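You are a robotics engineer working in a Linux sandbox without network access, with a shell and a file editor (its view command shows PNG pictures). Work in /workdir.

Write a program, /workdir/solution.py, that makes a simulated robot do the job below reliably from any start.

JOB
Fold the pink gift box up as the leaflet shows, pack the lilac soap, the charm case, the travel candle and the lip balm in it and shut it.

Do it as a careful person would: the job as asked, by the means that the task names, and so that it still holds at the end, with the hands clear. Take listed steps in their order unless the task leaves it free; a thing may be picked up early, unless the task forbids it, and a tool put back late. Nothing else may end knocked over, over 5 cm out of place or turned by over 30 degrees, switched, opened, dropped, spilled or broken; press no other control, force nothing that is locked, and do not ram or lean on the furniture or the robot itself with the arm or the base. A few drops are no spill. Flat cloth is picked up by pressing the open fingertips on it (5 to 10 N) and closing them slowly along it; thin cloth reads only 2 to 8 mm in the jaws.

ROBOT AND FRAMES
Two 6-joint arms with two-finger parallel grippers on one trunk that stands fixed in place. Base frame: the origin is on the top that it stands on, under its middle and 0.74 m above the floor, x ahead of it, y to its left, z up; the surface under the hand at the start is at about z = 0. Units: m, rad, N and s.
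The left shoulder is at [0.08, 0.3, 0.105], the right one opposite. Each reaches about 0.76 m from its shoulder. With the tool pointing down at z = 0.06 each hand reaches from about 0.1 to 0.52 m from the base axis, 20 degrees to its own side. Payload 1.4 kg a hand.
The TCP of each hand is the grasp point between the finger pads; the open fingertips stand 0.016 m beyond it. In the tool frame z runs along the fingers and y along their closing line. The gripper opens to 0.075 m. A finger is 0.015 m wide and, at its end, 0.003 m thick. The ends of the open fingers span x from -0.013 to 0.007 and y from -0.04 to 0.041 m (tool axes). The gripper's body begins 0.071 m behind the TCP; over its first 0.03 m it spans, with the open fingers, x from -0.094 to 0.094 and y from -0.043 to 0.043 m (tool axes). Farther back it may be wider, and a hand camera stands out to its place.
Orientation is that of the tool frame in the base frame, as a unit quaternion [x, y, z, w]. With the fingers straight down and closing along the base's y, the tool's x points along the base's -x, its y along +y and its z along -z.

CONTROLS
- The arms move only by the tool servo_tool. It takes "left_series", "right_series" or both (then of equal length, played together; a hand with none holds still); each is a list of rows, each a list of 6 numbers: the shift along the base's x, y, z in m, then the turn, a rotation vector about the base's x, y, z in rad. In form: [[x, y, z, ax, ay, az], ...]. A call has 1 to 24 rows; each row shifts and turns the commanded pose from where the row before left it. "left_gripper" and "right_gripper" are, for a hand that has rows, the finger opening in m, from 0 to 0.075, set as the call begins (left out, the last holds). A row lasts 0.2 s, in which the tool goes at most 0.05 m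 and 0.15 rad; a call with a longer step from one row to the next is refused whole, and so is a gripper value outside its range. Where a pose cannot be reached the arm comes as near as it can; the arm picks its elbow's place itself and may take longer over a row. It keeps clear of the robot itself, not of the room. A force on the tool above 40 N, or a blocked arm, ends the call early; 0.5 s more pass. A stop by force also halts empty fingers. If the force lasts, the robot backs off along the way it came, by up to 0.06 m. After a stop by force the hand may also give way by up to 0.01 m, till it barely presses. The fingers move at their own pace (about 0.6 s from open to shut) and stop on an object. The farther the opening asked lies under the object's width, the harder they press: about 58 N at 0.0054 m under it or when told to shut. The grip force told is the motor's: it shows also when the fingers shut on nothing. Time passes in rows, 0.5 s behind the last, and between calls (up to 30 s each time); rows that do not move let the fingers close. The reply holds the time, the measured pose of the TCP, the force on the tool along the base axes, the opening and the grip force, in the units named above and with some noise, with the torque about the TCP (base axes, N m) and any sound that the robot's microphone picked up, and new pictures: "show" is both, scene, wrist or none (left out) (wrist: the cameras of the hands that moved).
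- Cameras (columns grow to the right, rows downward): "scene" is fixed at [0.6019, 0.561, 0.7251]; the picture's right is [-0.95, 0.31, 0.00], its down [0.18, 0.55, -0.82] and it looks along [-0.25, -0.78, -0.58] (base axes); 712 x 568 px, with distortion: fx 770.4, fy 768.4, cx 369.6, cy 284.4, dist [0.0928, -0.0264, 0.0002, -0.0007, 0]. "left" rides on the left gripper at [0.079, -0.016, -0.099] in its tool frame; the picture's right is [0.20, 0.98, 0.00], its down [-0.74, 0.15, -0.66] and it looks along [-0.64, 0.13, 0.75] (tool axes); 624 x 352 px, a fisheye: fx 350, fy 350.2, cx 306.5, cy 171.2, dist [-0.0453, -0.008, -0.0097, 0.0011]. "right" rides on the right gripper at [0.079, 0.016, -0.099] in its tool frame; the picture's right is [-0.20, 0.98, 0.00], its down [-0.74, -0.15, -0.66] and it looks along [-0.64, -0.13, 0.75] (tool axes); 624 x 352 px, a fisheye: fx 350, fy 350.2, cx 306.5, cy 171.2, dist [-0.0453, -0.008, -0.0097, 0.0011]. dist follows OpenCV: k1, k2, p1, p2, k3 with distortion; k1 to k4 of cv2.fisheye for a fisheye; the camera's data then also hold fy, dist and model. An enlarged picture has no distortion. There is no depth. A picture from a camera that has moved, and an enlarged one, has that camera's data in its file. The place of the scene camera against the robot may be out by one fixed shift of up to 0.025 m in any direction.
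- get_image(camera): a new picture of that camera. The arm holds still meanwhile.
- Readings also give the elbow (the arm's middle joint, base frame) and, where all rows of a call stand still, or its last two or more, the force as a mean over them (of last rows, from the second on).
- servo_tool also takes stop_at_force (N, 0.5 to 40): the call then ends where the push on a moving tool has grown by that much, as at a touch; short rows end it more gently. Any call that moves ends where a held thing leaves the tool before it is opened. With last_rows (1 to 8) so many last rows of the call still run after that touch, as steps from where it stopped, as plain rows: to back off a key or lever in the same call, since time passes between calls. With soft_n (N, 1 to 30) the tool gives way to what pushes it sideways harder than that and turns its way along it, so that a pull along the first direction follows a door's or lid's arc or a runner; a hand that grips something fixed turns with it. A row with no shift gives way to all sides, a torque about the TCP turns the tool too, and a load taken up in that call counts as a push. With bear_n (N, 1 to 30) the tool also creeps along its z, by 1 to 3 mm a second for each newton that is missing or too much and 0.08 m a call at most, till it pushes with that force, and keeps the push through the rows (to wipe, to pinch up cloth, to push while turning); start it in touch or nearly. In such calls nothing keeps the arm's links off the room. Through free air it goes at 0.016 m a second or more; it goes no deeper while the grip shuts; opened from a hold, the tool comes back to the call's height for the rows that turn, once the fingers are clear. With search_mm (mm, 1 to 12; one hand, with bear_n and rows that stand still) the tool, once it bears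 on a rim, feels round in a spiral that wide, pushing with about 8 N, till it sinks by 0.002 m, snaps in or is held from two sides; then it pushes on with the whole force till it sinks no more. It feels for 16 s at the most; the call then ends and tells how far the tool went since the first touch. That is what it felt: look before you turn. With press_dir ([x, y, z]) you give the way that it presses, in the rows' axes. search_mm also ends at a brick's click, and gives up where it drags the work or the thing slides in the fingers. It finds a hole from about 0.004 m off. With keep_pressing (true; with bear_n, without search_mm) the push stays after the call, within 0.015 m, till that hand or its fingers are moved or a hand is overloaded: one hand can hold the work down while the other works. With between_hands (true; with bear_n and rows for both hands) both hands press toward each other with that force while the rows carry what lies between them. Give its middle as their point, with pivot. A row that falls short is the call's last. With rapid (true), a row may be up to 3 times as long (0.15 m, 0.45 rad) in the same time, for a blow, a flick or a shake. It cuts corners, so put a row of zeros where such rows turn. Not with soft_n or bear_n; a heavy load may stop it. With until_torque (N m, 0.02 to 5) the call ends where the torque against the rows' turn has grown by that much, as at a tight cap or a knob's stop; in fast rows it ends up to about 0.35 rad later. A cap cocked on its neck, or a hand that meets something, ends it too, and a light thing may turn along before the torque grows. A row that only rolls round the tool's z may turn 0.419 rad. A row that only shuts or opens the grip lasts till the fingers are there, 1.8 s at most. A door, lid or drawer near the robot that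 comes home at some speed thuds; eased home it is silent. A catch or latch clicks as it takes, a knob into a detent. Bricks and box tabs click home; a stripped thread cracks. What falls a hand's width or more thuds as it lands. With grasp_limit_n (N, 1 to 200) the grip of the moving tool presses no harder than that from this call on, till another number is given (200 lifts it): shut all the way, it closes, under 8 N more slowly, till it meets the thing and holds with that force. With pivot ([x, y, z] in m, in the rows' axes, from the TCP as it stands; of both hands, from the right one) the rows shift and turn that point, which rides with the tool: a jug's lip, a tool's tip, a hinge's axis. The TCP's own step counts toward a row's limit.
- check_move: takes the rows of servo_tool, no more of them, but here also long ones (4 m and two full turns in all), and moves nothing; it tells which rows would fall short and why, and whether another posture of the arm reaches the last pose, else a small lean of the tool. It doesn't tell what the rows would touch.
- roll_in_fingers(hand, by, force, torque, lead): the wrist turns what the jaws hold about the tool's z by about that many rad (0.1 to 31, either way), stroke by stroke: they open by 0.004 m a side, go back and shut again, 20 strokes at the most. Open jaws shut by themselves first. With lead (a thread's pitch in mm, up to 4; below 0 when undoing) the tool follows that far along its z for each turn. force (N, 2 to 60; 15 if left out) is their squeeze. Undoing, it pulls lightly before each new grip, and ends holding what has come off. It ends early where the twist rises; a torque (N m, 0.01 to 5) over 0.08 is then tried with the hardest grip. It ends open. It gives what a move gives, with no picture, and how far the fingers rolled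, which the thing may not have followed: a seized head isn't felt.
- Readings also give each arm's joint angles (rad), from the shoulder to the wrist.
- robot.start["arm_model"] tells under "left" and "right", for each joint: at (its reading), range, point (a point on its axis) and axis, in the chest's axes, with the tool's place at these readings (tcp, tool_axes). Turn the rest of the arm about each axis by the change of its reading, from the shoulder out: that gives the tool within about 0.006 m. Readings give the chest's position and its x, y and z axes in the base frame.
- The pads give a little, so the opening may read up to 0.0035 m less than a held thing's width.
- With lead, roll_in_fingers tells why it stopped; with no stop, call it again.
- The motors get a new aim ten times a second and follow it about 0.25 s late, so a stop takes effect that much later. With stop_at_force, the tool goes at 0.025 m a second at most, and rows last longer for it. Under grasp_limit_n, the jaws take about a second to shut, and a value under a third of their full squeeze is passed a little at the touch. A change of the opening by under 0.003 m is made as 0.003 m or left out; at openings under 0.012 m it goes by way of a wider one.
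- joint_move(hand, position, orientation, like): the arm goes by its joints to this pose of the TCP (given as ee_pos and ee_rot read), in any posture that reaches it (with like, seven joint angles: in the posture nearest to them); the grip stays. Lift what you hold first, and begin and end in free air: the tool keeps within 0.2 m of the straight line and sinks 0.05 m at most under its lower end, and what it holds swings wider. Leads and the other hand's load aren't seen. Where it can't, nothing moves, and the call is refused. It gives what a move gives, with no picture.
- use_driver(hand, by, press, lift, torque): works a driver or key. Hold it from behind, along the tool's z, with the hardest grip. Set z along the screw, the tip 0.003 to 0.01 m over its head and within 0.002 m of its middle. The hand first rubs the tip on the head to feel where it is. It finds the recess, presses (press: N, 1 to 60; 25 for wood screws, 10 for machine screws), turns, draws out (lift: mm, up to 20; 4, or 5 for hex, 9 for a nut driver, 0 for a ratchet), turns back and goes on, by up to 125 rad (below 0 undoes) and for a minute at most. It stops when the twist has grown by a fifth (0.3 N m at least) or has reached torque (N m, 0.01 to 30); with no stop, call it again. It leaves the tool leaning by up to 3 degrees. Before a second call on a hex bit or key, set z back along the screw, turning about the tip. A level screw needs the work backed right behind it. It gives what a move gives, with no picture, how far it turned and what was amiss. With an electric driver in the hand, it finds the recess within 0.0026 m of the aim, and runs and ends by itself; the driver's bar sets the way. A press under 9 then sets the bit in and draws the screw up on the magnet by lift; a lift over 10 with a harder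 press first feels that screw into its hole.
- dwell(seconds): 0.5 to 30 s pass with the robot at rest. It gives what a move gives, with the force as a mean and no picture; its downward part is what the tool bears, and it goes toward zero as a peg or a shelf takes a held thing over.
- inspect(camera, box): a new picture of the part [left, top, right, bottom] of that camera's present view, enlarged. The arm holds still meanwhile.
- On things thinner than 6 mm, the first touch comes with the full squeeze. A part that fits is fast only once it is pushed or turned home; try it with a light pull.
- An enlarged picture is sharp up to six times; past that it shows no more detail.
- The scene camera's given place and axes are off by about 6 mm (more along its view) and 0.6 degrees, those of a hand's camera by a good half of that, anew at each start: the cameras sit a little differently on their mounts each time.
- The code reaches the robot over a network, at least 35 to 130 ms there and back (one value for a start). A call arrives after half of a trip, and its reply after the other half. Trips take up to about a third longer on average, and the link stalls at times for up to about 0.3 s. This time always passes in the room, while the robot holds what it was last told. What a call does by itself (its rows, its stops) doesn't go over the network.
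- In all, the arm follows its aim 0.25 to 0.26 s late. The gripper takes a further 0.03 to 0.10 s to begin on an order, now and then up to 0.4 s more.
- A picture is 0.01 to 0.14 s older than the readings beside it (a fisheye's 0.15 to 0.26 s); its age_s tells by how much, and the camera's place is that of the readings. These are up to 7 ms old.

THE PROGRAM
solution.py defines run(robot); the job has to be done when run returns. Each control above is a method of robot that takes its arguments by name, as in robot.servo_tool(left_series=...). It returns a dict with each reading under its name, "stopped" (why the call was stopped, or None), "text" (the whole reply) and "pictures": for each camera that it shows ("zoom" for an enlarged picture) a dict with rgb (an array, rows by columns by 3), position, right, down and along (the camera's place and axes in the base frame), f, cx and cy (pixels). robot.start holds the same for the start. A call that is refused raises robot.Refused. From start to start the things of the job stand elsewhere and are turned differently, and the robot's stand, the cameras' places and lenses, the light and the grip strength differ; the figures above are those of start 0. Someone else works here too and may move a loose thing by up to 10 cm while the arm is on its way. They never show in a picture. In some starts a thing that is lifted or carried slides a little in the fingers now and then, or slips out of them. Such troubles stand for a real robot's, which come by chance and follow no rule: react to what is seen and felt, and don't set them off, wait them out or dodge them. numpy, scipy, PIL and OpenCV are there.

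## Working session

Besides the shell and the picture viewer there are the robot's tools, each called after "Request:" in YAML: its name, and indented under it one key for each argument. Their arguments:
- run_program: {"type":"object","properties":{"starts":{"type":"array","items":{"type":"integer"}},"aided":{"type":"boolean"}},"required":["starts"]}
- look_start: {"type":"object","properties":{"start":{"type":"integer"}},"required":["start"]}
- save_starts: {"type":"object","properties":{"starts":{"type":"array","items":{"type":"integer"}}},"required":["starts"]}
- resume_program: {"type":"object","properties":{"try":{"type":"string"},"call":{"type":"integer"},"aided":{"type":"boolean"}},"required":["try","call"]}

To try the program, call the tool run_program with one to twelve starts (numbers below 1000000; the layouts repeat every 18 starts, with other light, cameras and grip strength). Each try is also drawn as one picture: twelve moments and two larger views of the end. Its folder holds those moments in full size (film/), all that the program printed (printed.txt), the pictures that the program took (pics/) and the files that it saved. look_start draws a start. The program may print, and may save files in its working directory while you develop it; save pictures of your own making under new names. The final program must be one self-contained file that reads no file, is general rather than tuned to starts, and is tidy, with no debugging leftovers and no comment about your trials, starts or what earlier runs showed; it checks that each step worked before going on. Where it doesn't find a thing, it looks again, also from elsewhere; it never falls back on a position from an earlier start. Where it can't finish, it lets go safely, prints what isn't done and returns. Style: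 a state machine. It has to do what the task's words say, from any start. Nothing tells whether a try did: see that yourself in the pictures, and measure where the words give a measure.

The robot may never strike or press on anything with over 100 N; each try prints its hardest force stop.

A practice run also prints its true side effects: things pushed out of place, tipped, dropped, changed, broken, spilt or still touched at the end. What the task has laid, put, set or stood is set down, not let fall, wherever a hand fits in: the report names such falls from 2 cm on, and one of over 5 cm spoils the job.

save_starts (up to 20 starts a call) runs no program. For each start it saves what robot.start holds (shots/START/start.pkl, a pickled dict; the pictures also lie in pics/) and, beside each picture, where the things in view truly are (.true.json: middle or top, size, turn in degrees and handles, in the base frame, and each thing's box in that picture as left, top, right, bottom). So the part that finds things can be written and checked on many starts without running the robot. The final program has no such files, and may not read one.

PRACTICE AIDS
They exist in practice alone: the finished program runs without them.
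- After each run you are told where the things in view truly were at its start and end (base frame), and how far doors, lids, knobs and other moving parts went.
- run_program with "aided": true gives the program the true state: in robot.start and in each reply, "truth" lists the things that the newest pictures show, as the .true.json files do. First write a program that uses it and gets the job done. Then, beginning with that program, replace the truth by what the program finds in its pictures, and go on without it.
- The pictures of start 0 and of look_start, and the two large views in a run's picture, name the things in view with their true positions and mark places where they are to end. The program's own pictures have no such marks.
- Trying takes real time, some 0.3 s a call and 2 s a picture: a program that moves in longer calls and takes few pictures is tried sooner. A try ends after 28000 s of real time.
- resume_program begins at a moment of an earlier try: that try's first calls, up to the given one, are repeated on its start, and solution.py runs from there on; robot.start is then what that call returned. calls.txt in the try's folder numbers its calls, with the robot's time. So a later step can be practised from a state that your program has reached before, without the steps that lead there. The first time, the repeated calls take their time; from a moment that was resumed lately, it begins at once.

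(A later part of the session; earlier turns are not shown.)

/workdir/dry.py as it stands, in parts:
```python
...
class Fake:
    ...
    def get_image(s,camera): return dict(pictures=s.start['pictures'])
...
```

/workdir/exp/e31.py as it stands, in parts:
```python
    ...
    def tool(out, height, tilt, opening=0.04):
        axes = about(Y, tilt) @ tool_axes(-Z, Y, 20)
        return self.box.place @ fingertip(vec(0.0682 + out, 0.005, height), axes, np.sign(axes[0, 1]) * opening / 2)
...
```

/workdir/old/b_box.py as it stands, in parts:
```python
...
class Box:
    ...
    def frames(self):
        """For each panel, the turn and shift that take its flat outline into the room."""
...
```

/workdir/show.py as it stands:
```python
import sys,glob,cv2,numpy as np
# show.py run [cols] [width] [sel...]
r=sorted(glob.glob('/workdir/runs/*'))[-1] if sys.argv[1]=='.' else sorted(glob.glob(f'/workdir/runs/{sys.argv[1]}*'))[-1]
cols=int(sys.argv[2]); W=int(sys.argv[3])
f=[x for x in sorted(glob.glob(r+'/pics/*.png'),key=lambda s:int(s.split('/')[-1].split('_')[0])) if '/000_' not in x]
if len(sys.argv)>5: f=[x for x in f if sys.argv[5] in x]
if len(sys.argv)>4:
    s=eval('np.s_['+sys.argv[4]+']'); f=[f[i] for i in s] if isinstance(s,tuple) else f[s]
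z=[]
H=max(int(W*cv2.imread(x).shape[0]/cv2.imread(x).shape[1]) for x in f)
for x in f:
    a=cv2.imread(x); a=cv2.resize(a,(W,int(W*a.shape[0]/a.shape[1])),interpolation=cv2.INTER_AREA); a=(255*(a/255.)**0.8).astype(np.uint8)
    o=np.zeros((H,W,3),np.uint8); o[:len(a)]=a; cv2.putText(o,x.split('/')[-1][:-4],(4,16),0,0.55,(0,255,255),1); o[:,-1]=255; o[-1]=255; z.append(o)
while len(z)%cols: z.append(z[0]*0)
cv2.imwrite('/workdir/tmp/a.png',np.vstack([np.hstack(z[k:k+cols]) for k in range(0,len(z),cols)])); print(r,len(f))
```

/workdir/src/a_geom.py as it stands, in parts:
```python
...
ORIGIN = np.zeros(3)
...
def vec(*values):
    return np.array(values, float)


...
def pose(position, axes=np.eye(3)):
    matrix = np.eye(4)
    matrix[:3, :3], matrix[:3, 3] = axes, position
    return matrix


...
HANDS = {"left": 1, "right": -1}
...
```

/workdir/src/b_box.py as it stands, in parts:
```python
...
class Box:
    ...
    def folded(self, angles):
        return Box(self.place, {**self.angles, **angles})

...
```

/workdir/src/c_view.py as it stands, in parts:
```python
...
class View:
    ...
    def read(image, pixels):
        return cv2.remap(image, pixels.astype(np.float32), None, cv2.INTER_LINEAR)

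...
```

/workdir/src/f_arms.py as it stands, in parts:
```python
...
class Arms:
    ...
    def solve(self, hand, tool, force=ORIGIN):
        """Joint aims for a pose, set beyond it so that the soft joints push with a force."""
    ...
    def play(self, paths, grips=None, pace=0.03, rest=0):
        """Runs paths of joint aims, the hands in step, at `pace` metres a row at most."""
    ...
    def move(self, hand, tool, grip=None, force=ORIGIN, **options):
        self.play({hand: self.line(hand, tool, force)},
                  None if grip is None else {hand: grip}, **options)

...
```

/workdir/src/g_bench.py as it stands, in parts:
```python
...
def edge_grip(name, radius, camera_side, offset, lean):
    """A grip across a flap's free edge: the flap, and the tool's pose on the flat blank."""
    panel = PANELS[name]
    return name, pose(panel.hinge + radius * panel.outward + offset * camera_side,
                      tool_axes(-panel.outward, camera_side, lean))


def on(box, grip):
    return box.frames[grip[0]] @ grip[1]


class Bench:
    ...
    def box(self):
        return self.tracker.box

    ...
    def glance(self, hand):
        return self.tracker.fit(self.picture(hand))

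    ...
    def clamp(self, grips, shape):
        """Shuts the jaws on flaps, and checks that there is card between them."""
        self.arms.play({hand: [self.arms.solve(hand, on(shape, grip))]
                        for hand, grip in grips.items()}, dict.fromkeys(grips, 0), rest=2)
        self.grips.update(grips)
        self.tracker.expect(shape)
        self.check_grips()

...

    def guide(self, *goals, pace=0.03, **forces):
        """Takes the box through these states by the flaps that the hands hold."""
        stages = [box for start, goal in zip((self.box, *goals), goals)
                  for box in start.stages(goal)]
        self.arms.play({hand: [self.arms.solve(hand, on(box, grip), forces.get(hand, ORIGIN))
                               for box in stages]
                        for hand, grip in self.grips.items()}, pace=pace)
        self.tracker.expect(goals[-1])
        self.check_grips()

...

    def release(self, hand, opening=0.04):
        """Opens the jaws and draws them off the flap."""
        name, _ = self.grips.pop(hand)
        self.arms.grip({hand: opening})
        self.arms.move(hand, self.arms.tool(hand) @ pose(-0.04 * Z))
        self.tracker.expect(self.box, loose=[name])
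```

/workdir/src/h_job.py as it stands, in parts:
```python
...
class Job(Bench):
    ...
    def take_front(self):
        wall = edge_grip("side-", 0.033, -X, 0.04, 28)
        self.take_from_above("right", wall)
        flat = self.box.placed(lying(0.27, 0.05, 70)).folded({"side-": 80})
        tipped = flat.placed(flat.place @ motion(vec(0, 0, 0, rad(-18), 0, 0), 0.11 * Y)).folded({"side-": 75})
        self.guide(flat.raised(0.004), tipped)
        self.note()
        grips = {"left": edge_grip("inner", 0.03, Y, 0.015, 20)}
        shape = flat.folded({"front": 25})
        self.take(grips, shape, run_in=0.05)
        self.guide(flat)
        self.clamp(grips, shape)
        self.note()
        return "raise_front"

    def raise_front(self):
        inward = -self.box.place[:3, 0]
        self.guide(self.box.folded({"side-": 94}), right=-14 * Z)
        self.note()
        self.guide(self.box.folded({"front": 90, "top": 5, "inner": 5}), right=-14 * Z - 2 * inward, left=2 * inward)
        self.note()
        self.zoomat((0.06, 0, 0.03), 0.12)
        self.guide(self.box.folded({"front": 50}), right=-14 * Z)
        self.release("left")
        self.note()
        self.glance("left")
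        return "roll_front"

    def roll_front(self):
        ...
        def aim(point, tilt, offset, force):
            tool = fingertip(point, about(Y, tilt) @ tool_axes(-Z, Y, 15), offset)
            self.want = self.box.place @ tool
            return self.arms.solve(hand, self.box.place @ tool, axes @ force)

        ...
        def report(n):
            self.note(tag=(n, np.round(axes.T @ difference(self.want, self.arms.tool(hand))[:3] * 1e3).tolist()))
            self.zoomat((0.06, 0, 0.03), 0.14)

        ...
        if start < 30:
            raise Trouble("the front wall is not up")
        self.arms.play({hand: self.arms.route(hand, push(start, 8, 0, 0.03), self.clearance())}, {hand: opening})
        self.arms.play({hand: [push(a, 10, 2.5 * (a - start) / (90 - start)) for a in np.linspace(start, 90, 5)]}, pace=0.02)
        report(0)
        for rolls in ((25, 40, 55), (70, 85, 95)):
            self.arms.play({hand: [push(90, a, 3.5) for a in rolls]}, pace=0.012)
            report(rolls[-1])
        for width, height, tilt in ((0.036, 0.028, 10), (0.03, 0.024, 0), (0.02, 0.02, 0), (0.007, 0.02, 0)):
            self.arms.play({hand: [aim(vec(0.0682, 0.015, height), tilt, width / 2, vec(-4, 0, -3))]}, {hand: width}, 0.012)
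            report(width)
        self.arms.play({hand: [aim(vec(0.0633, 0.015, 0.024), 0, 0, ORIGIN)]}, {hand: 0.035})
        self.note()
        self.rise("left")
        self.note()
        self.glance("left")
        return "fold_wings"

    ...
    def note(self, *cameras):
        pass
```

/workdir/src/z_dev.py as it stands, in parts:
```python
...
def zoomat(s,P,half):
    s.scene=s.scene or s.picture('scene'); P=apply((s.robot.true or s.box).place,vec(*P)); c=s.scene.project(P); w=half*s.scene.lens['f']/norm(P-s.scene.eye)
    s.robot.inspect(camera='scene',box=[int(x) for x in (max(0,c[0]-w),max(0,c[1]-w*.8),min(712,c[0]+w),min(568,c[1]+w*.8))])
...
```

View /workdir/tmp/a.png

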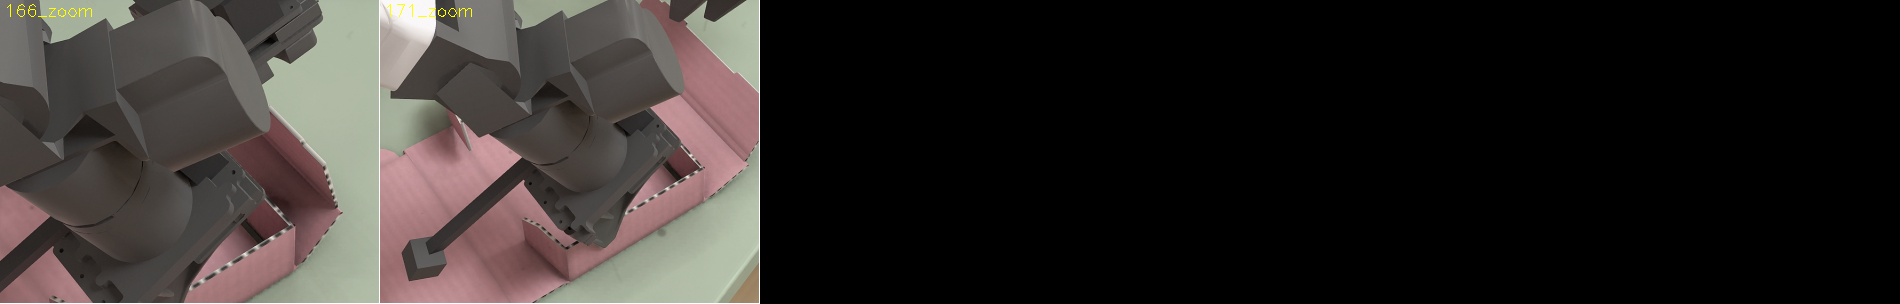

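```bash
cd /workdir && python3 - <<'E'
s=open('src/h_job.py').read()
a=s.index('        self.clamp(grips, shape)\n        self.note()\n        return "raise_front"'); b=s.index('        self.release("left")\n        self.note()\n        self.glance')
s=s[:a]+'''        grips = {"left": edge_grip("front", 0.046, Y, 0.015, 20)}
        shape = flat.folded({"front": 36})
        self.arms.move("left", on(shape, grips["left"]), 0.018, pace=0.01)
        self.note()
        self.clamp(grips, shape)
        self.note()
        return "raise_front"

    def raise_front(self):
        self.guide(self.box.folded({"front": 75}), right=-3 * Z, left=-3 * Z)
        self.note()
        self.guide(self.box.folded({"side-": 94}), self.box.folded({"side-": 94, "front": 92}), right=-10 * Z, left=-3 * Z)
        self.note()
        self.guide(self.box.folded({"front": 50}), right=-14 * Z)
'''+s[b:]
open('src/h_job.py','w').write(s)
s=open('src/g_bench.py').read()
s=s.replace('def release(self, hand, opening=0.04):','def release(self, hand, opening=0.04, way=0.04):').replace("self.arms.tool(hand) @ pose(-0.04 * Z))","self.arms.tool(hand) @ pose(-way * Z))")
open('src/g_bench.py','w').write(s)
s=open('src/h_job.py').read()
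s=s.replace('self.release("left")\n        self.note()\n        self.glance','self.release("left", way=0.08)\n        self.note()\n        self.glance').replace('''            self.zoomat((0.06, 0, 0.03), 0.14)''','''            self.robot.get_image(camera="right"); self.robot.get_image(camera="left")''')
open('src/h_job.py','w').write(s)
E
./mkdev from=030:take_front; python3 dry.py | grep -v "'body'"
```

```text
resume 030_start15 call 116
== take_front call 117 t 0 (359,-25,2) h-1 s+70 fe+85 be+83 s-70 fe-72 be-81
   warn ['take', 'travel'] {('tight', 'left'): array([ 0.28,  0.29,  1.7 ,  1.54, -1.1 ,  0.62])}
== raise_front call 126 t 18 (359,-25,2) h-1 s+70 fe+85 be+83 s-70 fe-72 be-81
== roll_front call 131 t 26 (359,-25,2) h-1 s+70 fe+85 be+83 s-70 fe-72 be-81
== fold_wings call 155 t 37 (359,-25,2) h-1 s+70 fe+85 be+83 s-70 fe-72 be-81
== END done call 155 t 37 (359,-25,2) h-1 s+70 fe+85 be+83 s-70 fe-72 be-81
```

Request:
resume_program:
  try: "030_start15"
  call: 116
  aided: true

```text
start 15: the program ran to its end; ended at 251 s after 19 calls; force stops 0; side effects: pamper box left side is still touched; picture: runs/035_start15/film.png
truly, at the start (base frame, m): pink gift box middle [0.198, 0.074, 0.002], turned 91.0 degrees; lilac soap middle [0.235, -0.197, 0.013], turned -100.0 degrees; pink gift box inside top [0.197, 0.074, 0.003], turned 91.0 degrees; charm case middle [0.198, -0.108, 0.015], turned -169.0 degrees; travel candle middle [0.369, 0.265, 0.014], turned 104.0 degrees; lip balm middle [0.21, 0.448, 0.012], turned -155.0 degrees; pink gift box right front ear middle [0.286, 0.189, 0.002], turned to -0.0 degrees (shut 90.0, open 0.0); pink gift box inner wall middle [0.336, 0.078, 0.002], turned to 0.0 degrees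 (shut 90.0, open 0.0); pink gift box right side middle [0.196, 0.187, 0.002], turned to 0.0 degrees (shut 90.0, open 0.0); pink gift box wall top middle [0.311, 0.077, 0.002], turned to -0.0 degrees (shut 90.0, open 0.0); pink gift box front wall middle [0.287, 0.076, 0.002], turned to -0.0 degrees (shut 90.0, open 0.0); pink gift box left front ear middle [0.291, -0.036, 0.002], turned to -0.0 degrees (shut 90.0, open 0.0); pink gift box right back ear middle [0.108, 0.185, 0.002], turned to 0.0 degrees (shut 90.0, open 0.0); pink gift box left side middle [0.201, -0.039, 0.002], turned to 0.0 degrees (shut 90.0, open 0.0); pink gift box back wall middle [0.11, 0.072, 0.002], turned to -0.0 degrees (shut 90.0, open 0.0); pink gift box left back ear middle [0.113, -0.041, 0.002], turned to 0.0 degrees (shut 90.0, open 0.0)
truly, at the end (base frame, m): pink gift box middle [0.269, 0.032, 0.002], turned 162.0 degrees; lilac soap middle [0.245, -0.428, 0.013], turned -126.0 degrees; pink gift box inside top [0.268, 0.031, 0.003], turned 162.0 degrees; charm case middle [0.271, -0.26, 0.015], turned -158.0 degrees; travel candle middle [0.306, 0.473, 0.014], turned 128.0 degrees; lip balm middle [0.21, 0.448, 0.012], turned -155.0 degrees; pink gift box left side middle [0.355, 0.004, 0.023], turned to 92.3 degrees (shut 90.0, open 0.0); pink gift box left back ear middle [0.311, -0.052, 0.022], turned to 80.8 degrees (shut 90.0, open 0.0); pink gift box inner wall middle [0.31, 0.158, 0.016], turned to 37.2 degrees (shut 90.0, open 0.0); pink gift box wall top middle [0.304, 0.14, 0.002], turned to 4.7 degrees (shut 90.0, open 0.0); pink gift box left front ear middle [0.353, 0.08, 0.022], turned to 71.5 degrees (shut 90.0, open 0.0); pink gift box back wall middle [0.241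, -0.051, 0.002], turned to 0.2 degrees (shut 90.0, open 0.0); pink gift box right front ear middle [0.219, 0.117, 0.031], turned to 85.3 degrees (shut 90.0, open 0.0); pink gift box front wall middle [0.296, 0.116, 0.002], turned to -0.1 degrees (shut 90.0, open 0.0); pink gift box left lid wing middle [0.312, -0.165, 0.002], turned to 0.2 degrees (shut 90.0, open 0.0); pink gift box lid middle [0.215, -0.13, 0.002], turned to -0.0 degrees (shut 90.0, open 0.0)
truly, parts that move: pink gift box right front ear turns from 90 (shut) to 0 (open) degrees: -0 at the start, -0 to 85.4 on the way, 85.3 at the end; pink gift box inner wall turns from 90 (shut) to 0 (open) degrees: 0 at the start, 0 to 77.4 on the way, 37.2 at the end; pink gift box right side turns from 90 (shut) to 0 (open) degrees: 0 at the start, 0 to 70.3 on the way, 70.3 at the end; pink gift box wall top turns from 90 (shut) to 0 (open) degrees: -0 at the start, -0 to 16.8 on the way, 4.7 at the end; pink gift box front wall turns from 90 (shut) to 0 (open) degrees: -0 at the start, -0.1 to 6.3 on the way, -0.1 at the end; pink gift box left front ear turns from 90 (shut) to 0 (open) degrees: -0 at the start, -0 to 71.7 on the way, 71.5 at the end; pink gift box right back ear turns from 90 (shut) to 0 (open) degrees: 0 at the start, 0 to 83 on the way, 83 at the end; pink gift box left side turns from 90 (shut) to 0 (open) degrees: 0 at the start, 0 to 92.3 on the way, 92.3 at the end
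```

```bash
cd /workdir && ./out 190; python3 show.py . 4 470 -9: left
```

```text
== take_front call 117 t 224 (359,-25,2) h-1 s+70 fe+85 be+83 s-70 fe-72 be-81
   121  (264,44,28) h70 nose-1 roll-14 s+70 fe+85 be+83 s-79 fe-72 be-81 | w 75.0 2.1 F [0, 0, 0] [-1, -1, -1]
   126  (270,34,2) h72 fr=6 to=5 in=5 s+70 fe+85 be+83 s-81 fe-72 be-81 | w 18.3 2.1 F [1, 12, 4] [0, -6, 6]
   127  (270,32,2) h72 to=15 in=23 s+70 fe+85 be+83 s-81 fe-72 be-81 | w 2.1 2.1 F [1, 10, 2] [0, -6, 6]
== raise_front call 127 t 243 (270,32,2) h72 to=15 in=23 s+70 fe+85 be+83 s-81 fe-72 be-81
   128  (270,32,2) h72 to=15 in=62 s+70 fe+85 be+83 s-81 fe-72 be-81 | w 2.1 2.1 F [1, 4, 1] [-2, -4, 5]
   129  (268,32,2) h72 fr=3 to=17 in=77 s+70 fe+85 be+83 s-92 fe-72 be-81 | w 2.1 2.4 F [2, 5, -3] [2, -3, 14]
   132  (269,32,2) h72 to=5 in=37 s+70 fe+85 be+83 s-92 fe-72 be-81 | w 40.2 2.1 F [0, 0, -1] [2, -5, 18]
== roll_front call 133 t 251 (269,32,2) h72 to=5 in=37 s+70 fe+85 be+83 s-92 fe-72 be-81
Traceback (most recent call last):
  File "solution.py", line 993, in run
    j.state=getattr(j,j.state)()
            ~~~~~~~~~~~~~~~~~~^^
  File "solution.py", line 884, in roll_front
    raise Trouble("the front wall is not up")
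<run_path>.Trouble: the front wall is not up

== END roll_front call 133 t 251 (269,32,2) h72 to=5 in=37 s+70 fe+85 be+83 s-92 fe-72 be-81
/workdir/runs/035_start15 1
```

View /workdir/tmp/a.png

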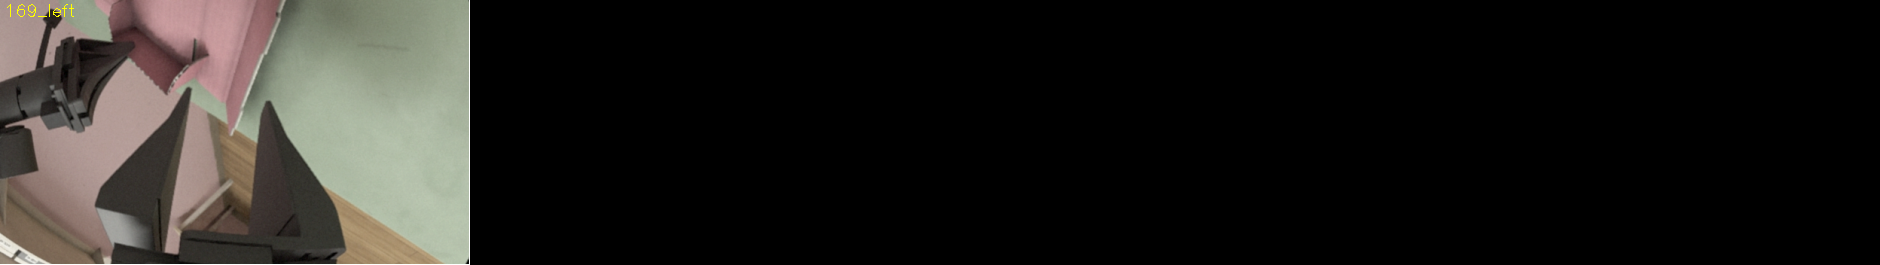

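```bash
cd /workdir && python3 - <<'E'
s=open('src/g_bench.py').read()
s=s.replace("def guide(self, *goals, pace=0.03, **forces):","def guide(self, *goals, pace=0.03, **loads):").replace('''        self.arms.play({hand: [self.arms.solve(hand, on(box, grip), forces.get(hand, ORIGIN))
                               for box in stages]''','''        loads = {**dict.fromkeys(HANDS, ("base", 0)), **loads}
        self.arms.play({hand: [self.arms.solve(hand, on(box, grip),
                                               loads[hand][1] * box.frames[loads[hand][0]][:3, 2])
                               for box in stages]''')
open('src/g_bench.py','w').write(s)
s=open('src/h_job.py').read()
a=s.index('        grips = {"left": edge_grip("front", 0.046'); b=s.index('        self.note()\n        self.glance("left")\n        return "roll_front"')
s=s[:a]+'''        self.clamp(grips, shape)
        self.note()
        return "raise_front"

    def raise_front(self):
        self.guide(self.box.folded({"front": 80, "side-": 76}), right=("base", -10), left=("front", 3))
        self.note()
        self.guide(self.box.folded({"side-": 94}), self.box.folded({"side-": 94, "front": 92}), right=("base", -12), left=("front", 3.5))
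        self.note()
        self.guide(self.box.folded({"front": 50}), right=("base", -14))
        self.release("left")
'''+s[b:]
open('src/h_job.py','w').write(s)
E
./mkdev from=034:raise_front; python3 dry.py | grep -v "'body'"
```

```text
resume 034_start15 call 127
== raise_front call 128 t 0 (267,47,2) h70 fr=15 to=6 in=5 s+70 fe+85 be+83 s-80 fe-72 be-81
== roll_front call 133 t 8 (267,47,2) h70 fr=15 to=6 in=5 s+70 fe+85 be+83 s-80 fe-72 be-81
== fold_wings call 157 t 20 (267,47,2) h70 fr=15 to=6 in=5 s+70 fe+85 be+83 s-80 fe-72 be-81
== END done call 157 t 20 (267,47,2) h70 fr=15 to=6 in=5 s+70 fe+85 be+83 s-80 fe-72 be-81
```

```bash
cd /workdir && sed -n 115,130p runs/034_start15/calls.txt
```

```text
115 222.4 s servo_tool
116 222.6 s get_image
117 223.7 s dwell
118 227.5 s servo_tool
119 228.8 s servo_tool
120 230.2 s servo_tool
121 233.2 s servo_tool
122 236.5 s servo_tool
123 237.3 s servo_tool
124 238.2 s servo_tool
125 239.4 s servo_tool
126 240.6 s servo_tool
127 242.2 s servo_tool
128 243.7 s servo_tool
129 246.1 s servo_tool
130 246.2 s get_image
```

Request:
resume_program:
  try: "034_start15"
  call: 127
  aided: true

```text
start 15: the program ran to its end; ended at 267 s after 34 calls; force stops 0; side effects: pamper box left side is still touched; picture: runs/036_start15/film.png
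truly, at the start (base frame, m): pink gift box middle [0.198, 0.074, 0.002], turned 91.0 degrees; lilac soap middle [0.235, -0.197, 0.013], turned -100.0 degrees; pink gift box inside top [0.197, 0.074, 0.003], turned 91.0 degrees; charm case middle [0.198, -0.108, 0.015], turned -169.0 degrees; travel candle middle [0.369, 0.265, 0.014], turned 104.0 degrees; lip balm middle [0.21, 0.448, 0.012], turned -155.0 degrees; pink gift box right front ear middle [0.286, 0.189, 0.002], turned to -0.0 degrees (shut 90.0, open 0.0); pink gift box inner wall middle [0.336, 0.078, 0.002], turned to 0.0 degrees (shut 90.0, open 0.0); pink gift box right side middle [0.196, 0.187, 0.002], turned to 0.0 degrees (shut 90.0, open 0.0); pink gift box wall top middle [0.311, 0.077, 0.002], turned to -0.0 degrees (shut 90.0, open 0.0); pink gift box front wall middle [0.287, 0.076, 0.002], turned to -0.0 degrees (shut 90.0, open 0.0); pink gift box left front ear middle [0.291, -0.036, 0.002], turned to -0.0 degrees (shut 90.0, open 0.0); pink gift box right back ear middle [0.108, 0.185, 0.002], turned to 0.0 degrees (shut 90.0, open 0.0); pink gift box left side middle [0.201, -0.039, 0.002], turned to 0.0 degrees (shut 90.0, open 0.0); pink gift box back wall middle [0.11, 0.072, 0.002], turned to -0.0 degrees (shut 90.0, open 0.0); pink gift box left back ear middle [0.113, -0.041, 0.002], turned to 0.0 degrees (shut 90.0, open 0.0)
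truly, at the end (base frame, m): pink gift box middle [0.267, 0.046, 0.002], turned 161.0 degrees; lilac soap middle [0.245, -0.428, 0.013], turned -126.0 degrees; pink gift box inside top [0.266, 0.044, 0.003], turned 161.0 degrees; charm case middle [0.266, -0.248, 0.015], turned -172.0 degrees; travel candle middle [0.306, 0.473, 0.014], turned 128.0 degrees; lip balm middle [0.21, 0.448, 0.012], turned -155.0 degrees; pink gift box left side middle [0.352, 0.016, 0.023], turned to 92.1 degrees (shut 90.0, open 0.0); pink gift box inner wall middle [0.292, 0.117, 0.053], turned to 63.0 degrees (shut 90.0, open 0.0); pink gift box left back ear middle [0.307, -0.04, 0.022], turned to 80.8 degrees (shut 90.0, open 0.0); pink gift box wall top middle [0.298, 0.134, 0.039], turned to 35.5 degrees (shut 90.0, open 0.0); pink gift box front wall middle [0.294, 0.121, 0.019], turned to 51.9 degrees (shut 90.0, open 0.0); pink gift box right front ear middle [0.221, 0.132, 0.03], turned to 84.2 degrees (shut 90.0, open 0.0); pink gift box left front ear middle [0.348, 0.084, 0.022], turned to 89.9 degrees (shut 90.0, open 0.0); pink gift box back wall middle [0.238, -0.037, 0.002], turned to 0.2 degrees (shut 90.0, open 0.0); pink gift box right side middle [0.174, 0.079, 0.022], turned to 71.8 degrees (shut 90.0, open 0.0); pink gift box left lid wing middle [0.306, -0.152, 0.002], turned to 0.3 degrees (shut 90.0, open 0.0)
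truly, parts that move: pink gift box right front ear turns from 90 (shut) to 0 (open) degrees: -0 at the start, -0 to 117.9 on the way, 84.2 at the end; pink gift box inner wall turns from 90 (shut) to 0 (open) degrees: 0 at the start, 0 to 119.7 on the way, 63 at the end; pink gift box right side turns from 90 (shut) to 0 (open) degrees: 0 at the start, 0 to 92.3 on the way, 71.8 at the end; pink gift box wall top turns from 90 (shut) to 0 (open) degrees: -0 at the start, -0 to 68.2 on the way, 35.5 at the end; pink gift box front wall turns from 90 (shut) to 0 (open) degrees: -0 at the start, -0 to 90.7 on the way, 51.9 at the end; pink gift box left front ear turns from 90 (shut) to 0 (open) degrees: -0 at the start, -0 to 90.2 on the way, 89.9 at the end; pink gift box right back ear turns from 90 (shut) to 0 (open) degrees: 0 at the start, 0 to 83 on the way, 82.9 at the end; pink gift box left side turns from 90 (shut) to 0 (open) degrees: 0 at the start, 0 to 92.1 on the way, 92.1 at the end
```

```bash
cd /workdir && ./out 190; python3 show.py . 3 470 -9: left
```

```text
== raise_front call 128 t 243 (267,47,2) h70 fr=15 to=6 in=5 s+70 fe+85 be+83 s-80 fe-72 be-81
   129  (266,46,2) h71 fr=67 to=8 in=6 s+70 fe+85 be+83 s-76 fe-82 be-81 | w 2.1 2.1 F [2, 4, 2] [-1, 0, 9]
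   130  (266,46,2) h71 fr=82 to=6 in=4 s+70 fe+86 be+83 s-92 fe-89 be-81 | w 2.1 2.1 F [-1, 5, 6] [1, 1, 13]
   133  (267,46,2) h70 fr=38 s+70 fe+86 be+83 s-92 fe-88 be-81 | w 39.9 2.1 F [1, 0, 0] [0, -1, 18]
== roll_front call 134 t 251 (267,46,2) h70 fr=38 s+70 fe+86 be+83 s-92 fe-88 be-81
   136 (0, [-1.0, 2.0, -2.0]) (267,46,2) h70 fr=90 to=5 in=3 s+70 fe+90 be+83 s-92 fe-90 be-81 | w 36.9 2.1 F [2, 2, 0] [0, 0, 16]
   139 (55, [1.0, 2.0, 3.0]) (267,46,2) h70 fr=91 to=30 in=12 s+70 fe+100 be+83 s-92 fe-90 be-81 | w 36.9 2.1 F [3, 5, 4] [0, 0, 16]
   142 (95, [0.0, 2.0, 9.0]) (267,46,2) h70 fr=91 to=59 in=12 s+76 fe+114 be+83 s-92 fe-90 be-81 | w 37.2 2.1 F [0, 3, 8] [1, 0, 17]
   145 (0.036, [-5.0, 1.0, 12.0]) (267,46,2) h70 fr=90 to=68 in=26 s+86 fe+118 be+83 s-92 fe-90 be-81 | w 36.9 2.1 F [1, 6, 12] [1, 0, 15]
   148 (0.03, [-6.0, 0.0, 18.0]) (267,46,2) h70 fr=90 to=68 in=39 s+92 fe+114 be+83 s-92 fe-90 be-81 | w 30.6 2.1 F [-2, 7, 14] [0, 0, 16]
   151 (0.02, [-8.0, -0.0, 22.0]) (267,46,2) h71 fr=91 to=56 in=60 s+92 fe+110 be+83 s-92 fe-90 be-81 | w 24.3 2.1 F [-1, 5, 18] [0, 0, 17]
   154 (0.007, [-7.0, -0.0, 15.0]) (267,46,2) h71 fr=91 to=58 in=120 s+88 fe+90 be+83 s-92 fe-90 be-81 | w 8.4 2.1 F [-1, 5, 12] [0, 0, 17]
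   157  (267,46,2) h71 fr=86 to=47 in=92 s+87 fe+89 be+83 s-92 fe-90 be-81 | w 35.4 2.1 F [-1, 0, 2] [0, 0, 16]
   158  (267,46,2) h71 fr=52 to=36 in=63 s+72 fe+84 be+83 s-92 fe-90 be-81 | w 35.4 2.1 F [-1, 1, -2] [0, -1, 16]
== fold_wings call 159 t 267 (267,46,2) h71 fr=52 to=36 in=63 s+72 fe+84 be+83 s-92 fe-90 be-81
== END done call 159 t 267 (267,46,2) h71 fr=52 to=36 in=63 s+72 fe+84 be+83 s-92 fe-90 be-81
/workdir/runs/036_start15 9
```

View /workdir/tmp/a.png

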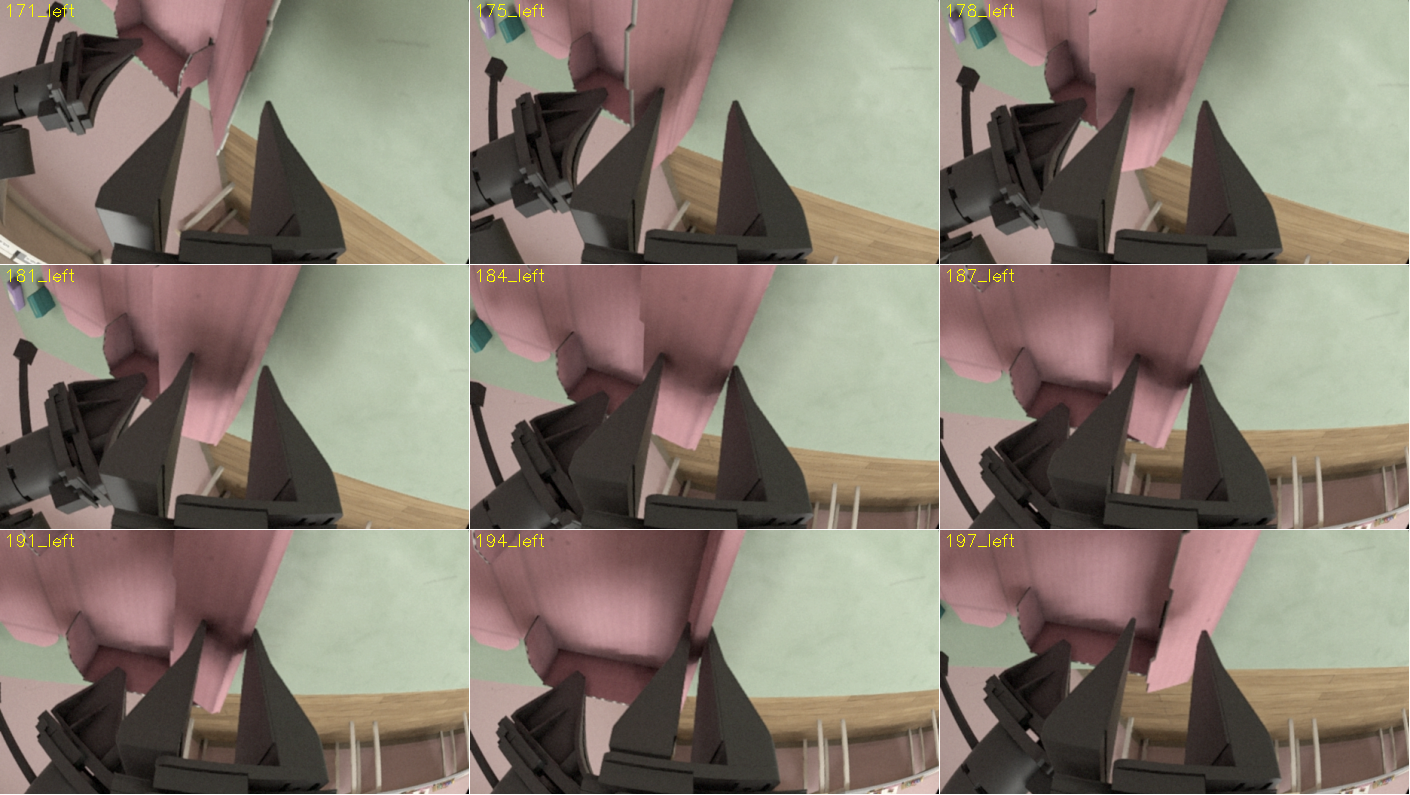

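```bash
cd /workdir
python3 - <<'E'
s=open('src/h_job.py').read()
a=s.index('        for width, height, tilt in ((0.036'); b=s.index('        self.arms.play({hand: [aim(vec(0.0633')
s=s[:a]+'''        for width, height, tilt in ((0.036, 0.028, 10), (0.033, 0.02, 0), (0.024, 0.02, 0), (0.017, 0.02, 0), (0.0125, 0.018, 0), (0.0125, 0.008, 0), (0.006, 0.01, 0)):
            self.arms.play({hand: [aim(vec(0.0682, 0.015, height), tilt, width / 2, vec(-4, 0, -3))]}, {hand: width}, 0.012, rest=1)
            report(width)
'''+s[b:]
s=s.replace('''self.robot.get_image(camera="right"); self.robot.get_image(camera="left")''','pass')
open('src/h_job.py','w').write(s)
E
./mkdev from=036:roll_front
```

```text
resume 036_start15 call 134
```

Request:
resume_program:
  try: "036_start15"
  call: 134
  aided: true

```text
start 15: the program ran to its end; ended at 266 s after 12 calls; force stops 0; side effects: pamper box front is still touched; pamper box inner is still touched; pamper box left side is still touched; picture: runs/037_start15/film.png
truly, at the start (base frame, m): pink gift box middle [0.198, 0.074, 0.002], turned 91.0 degrees; lilac soap middle [0.235, -0.197, 0.013], turned -100.0 degrees; pink gift box inside top [0.197, 0.074, 0.003], turned 91.0 degrees; charm case middle [0.198, -0.108, 0.015], turned -169.0 degrees; travel candle middle [0.369, 0.265, 0.014], turned 104.0 degrees; lip balm middle [0.21, 0.448, 0.012], turned -155.0 degrees; pink gift box right front ear middle [0.286, 0.189, 0.002], turned to -0.0 degrees (shut 90.0, open 0.0); pink gift box inner wall middle [0.336, 0.078, 0.002], turned to 0.0 degrees (shut 90.0, open 0.0); pink gift box right side middle [0.196, 0.187, 0.002], turned to 0.0 degrees (shut 90.0, open 0.0); pink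 gift box wall top middle [0.311, 0.077, 0.002], turned to -0.0 degrees (shut 90.0, open 0.0); pink gift box front wall middle [0.287, 0.076, 0.002], turned to -0.0 degrees (shut 90.0, open 0.0); pink gift box left front ear middle [0.291, -0.036, 0.002], turned to -0.0 degrees (shut 90.0, open 0.0); pink gift box right back ear middle [0.108, 0.185, 0.002], turned to 0.0 degrees (shut 90.0, open 0.0); pink gift box left side middle [0.201, -0.039, 0.002], turned to 0.0 degrees (shut 90.0, open 0.0); pink gift box back wall middle [0.11, 0.072, 0.002], turned to -0.0 degrees (shut 90.0, open 0.0); pink gift box left back ear middle [0.113, -0.041, 0.002], turned to 0.0 degrees (shut 90.0, open 0.0)
truly, at the end (base frame, m): pink gift box middle [0.267, 0.047, 0.002], turned 160.0 degrees; lilac soap middle [0.245, -0.428, 0.013], turned -126.0 degrees; pink gift box inside top [0.266, 0.045, 0.003], turned 160.0 degrees; charm case middle [0.266, -0.248, 0.015], turned -172.0 degrees; travel candle middle [0.306, 0.473, 0.014], turned 128.0 degrees; lip balm middle [0.21, 0.448, 0.012], turned -155.0 degrees; pink gift box wall top middle [0.288, 0.107, 0.047], turned to 55.1 degrees (shut 90.0, open 0.0); pink gift box inner wall middle [0.286, 0.1, 0.028], turned to 112.8 degrees (shut 90.0, open 0.0); pink gift box front wall middle [0.289, 0.11, 0.024], turned to 89.5 degrees (shut 90.0, open 0.0); pink gift box left side middle [0.352, 0.016, 0.023], turned to 92.1 degrees (shut 90.0, open 0.0); pink gift box left back ear middle [0.307, -0.039, 0.022], turned to 80.8 degrees (shut 90.0, open 0.0); pink gift box right front ear middle [0.227, 0.128, 0.025], turned to 89.5 degrees (shut 90.0, open 0.0); pink gift box left front ear middle [0.348, 0.085, 0.022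], turned to 90.2 degrees (shut 90.0, open 0.0); pink gift box right side middle [0.18, 0.078, 0.023], turned to 87.3 degrees (shut 90.0, open 0.0); pink gift box back wall middle [0.238, -0.037, 0.002], turned to 0.2 degrees (shut 90.0, open 0.0); pink gift box right back ear middle [0.18, 0.007, 0.024], turned to 82.9 degrees (shut 90.0, open 0.0)
truly, parts that move: pink gift box right front ear turns from 90 (shut) to 0 (open) degrees: -0 at the start, -0 to 118.4 on the way, 89.5 at the end; pink gift box inner wall turns from 90 (shut) to 0 (open) degrees: 0 at the start, 0 to 112.9 on the way, 112.8 at the end; pink gift box right side turns from 90 (shut) to 0 (open) degrees: 0 at the start, 0 to 92.3 on the way, 87.3 at the end; pink gift box wall top turns from 90 (shut) to 0 (open) degrees: -0 at the start, -0 to 68 on the way, 55.1 at the end; pink gift box front wall turns from 90 (shut) to 0 (open) degrees: -0 at the start, -0 to 90.7 on the way, 89.5 at the end; pink gift box left front ear turns from 90 (shut) to 0 (open) degrees: -0 at the start, -0 to 90.2 on the way, 90.2 at the end; pink gift box right back ear turns from 90 (shut) to 0 (open) degrees: 0 at the start, 0 to 82.9 on the way, 82.9 at the end; pink gift box left side turns from 90 (shut) to 0 (open) degrees: 0 at the start, 0 to 92.1 on the way, 92.1 at the end
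```

```bash
cd /workdir && ./out 190
```

```text
== roll_front call 135 t 252 (267,46,2) h70 fr=38 s+70 fe+86 be+83 s-92 fe-88 be-81
   137 (0, [-1.0, 1.0, -2.0]) (267,46,2) h70 fr=90 to=5 in=4 s+70 fe+90 be+83 s-92 fe-90 be-81 | w 36.9 2.1 F [1, 3, 0] [0, 1, 16]
   138 (55, [-0.0, 2.0, 3.0]) (267,46,2) h70 fr=91 to=32 in=12 s+70 fe+100 be+83 s-92 fe-90 be-81 | w 36.9 2.1 F [3, 5, 5] [0, 0, 16]
   139 (95, [-0.0, 2.0, 9.0]) (267,46,2) h70 fr=91 to=59 in=12 s+76 fe+114 be+83 s-92 fe-90 be-81 | w 37.2 2.1 F [0, 3, 8] [0, 0, 16]
   140 (0.036, [-5.0, 0.0, 12.0]) (267,46,2) h70 fr=90 to=68 in=27 s+87 fe+118 be+83 s-92 fe-90 be-81 | w 36.9 2.1 F [0, 6, 9] [0, 0, 18]
   141 (0.033, [-6.0, 0.0, 20.0]) (267,46,2) h70 fr=90 to=67 in=41 s+92 fe+115 be+83 s-92 fe-90 be-81 | w 33.6 2.1 F [-2, 8, 16] [0, 0, 16]
   142 (0.024, [-8.0, -0.0, 20.0]) (267,46,2) h70 fr=91 to=50 in=66 s+92 fe+111 be+83 s-92 fe-90 be-81 | w 27.6 2.1 F [-2, 6, 16] [0, -1, 17]
   143 (0.017, [-7.0, -0.0, 20.0]) (267,46,2) h70 fr=91 to=23 in=110 s+92 fe+101 be+83 s-92 fe-90 be-81 | w 18.0 2.1 F [0, 5, 17] [0, -1, 16]
Traceback (most recent call last):
  File "solution.py", line 991, in run
    j.state=getattr(j,j.state)()
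            ~~~~~~~~~~~~~~~~~~^^
  File "solution.py", line 890, in roll_front
    self.arms.play({hand: [aim(vec(0.0682, 0.015, height), tilt, width / 2, vec(-4, 0, -3))]}, {hand: width}, 0.012, rest=1)
    ~~~~~~~~~~~~~~^^^^^^^^^^^^^^^^^^^^^^^^^^^^^^^^^^^^^^^^^^^^^^^^^^^^^^^^^^^^^^^^^^^^^^^^^^^^^^^^^^^^^^^^^^^^^^^^^^^^^^^^^^
  File "solution.py", line 539, in play
    raise Trouble(self.reply["stopped"] or "an arm fell short of its path")
<run_path>.Trouble: stopped in row 2 (left hand): the held thing left the tool; the commanded pose is now the measured one

== END roll_front call 144 t 265 (267,47,2) h71 fr=90 to=55 in=113 s+87 fe+90 be+83 s-92 fe-90 be-81
```

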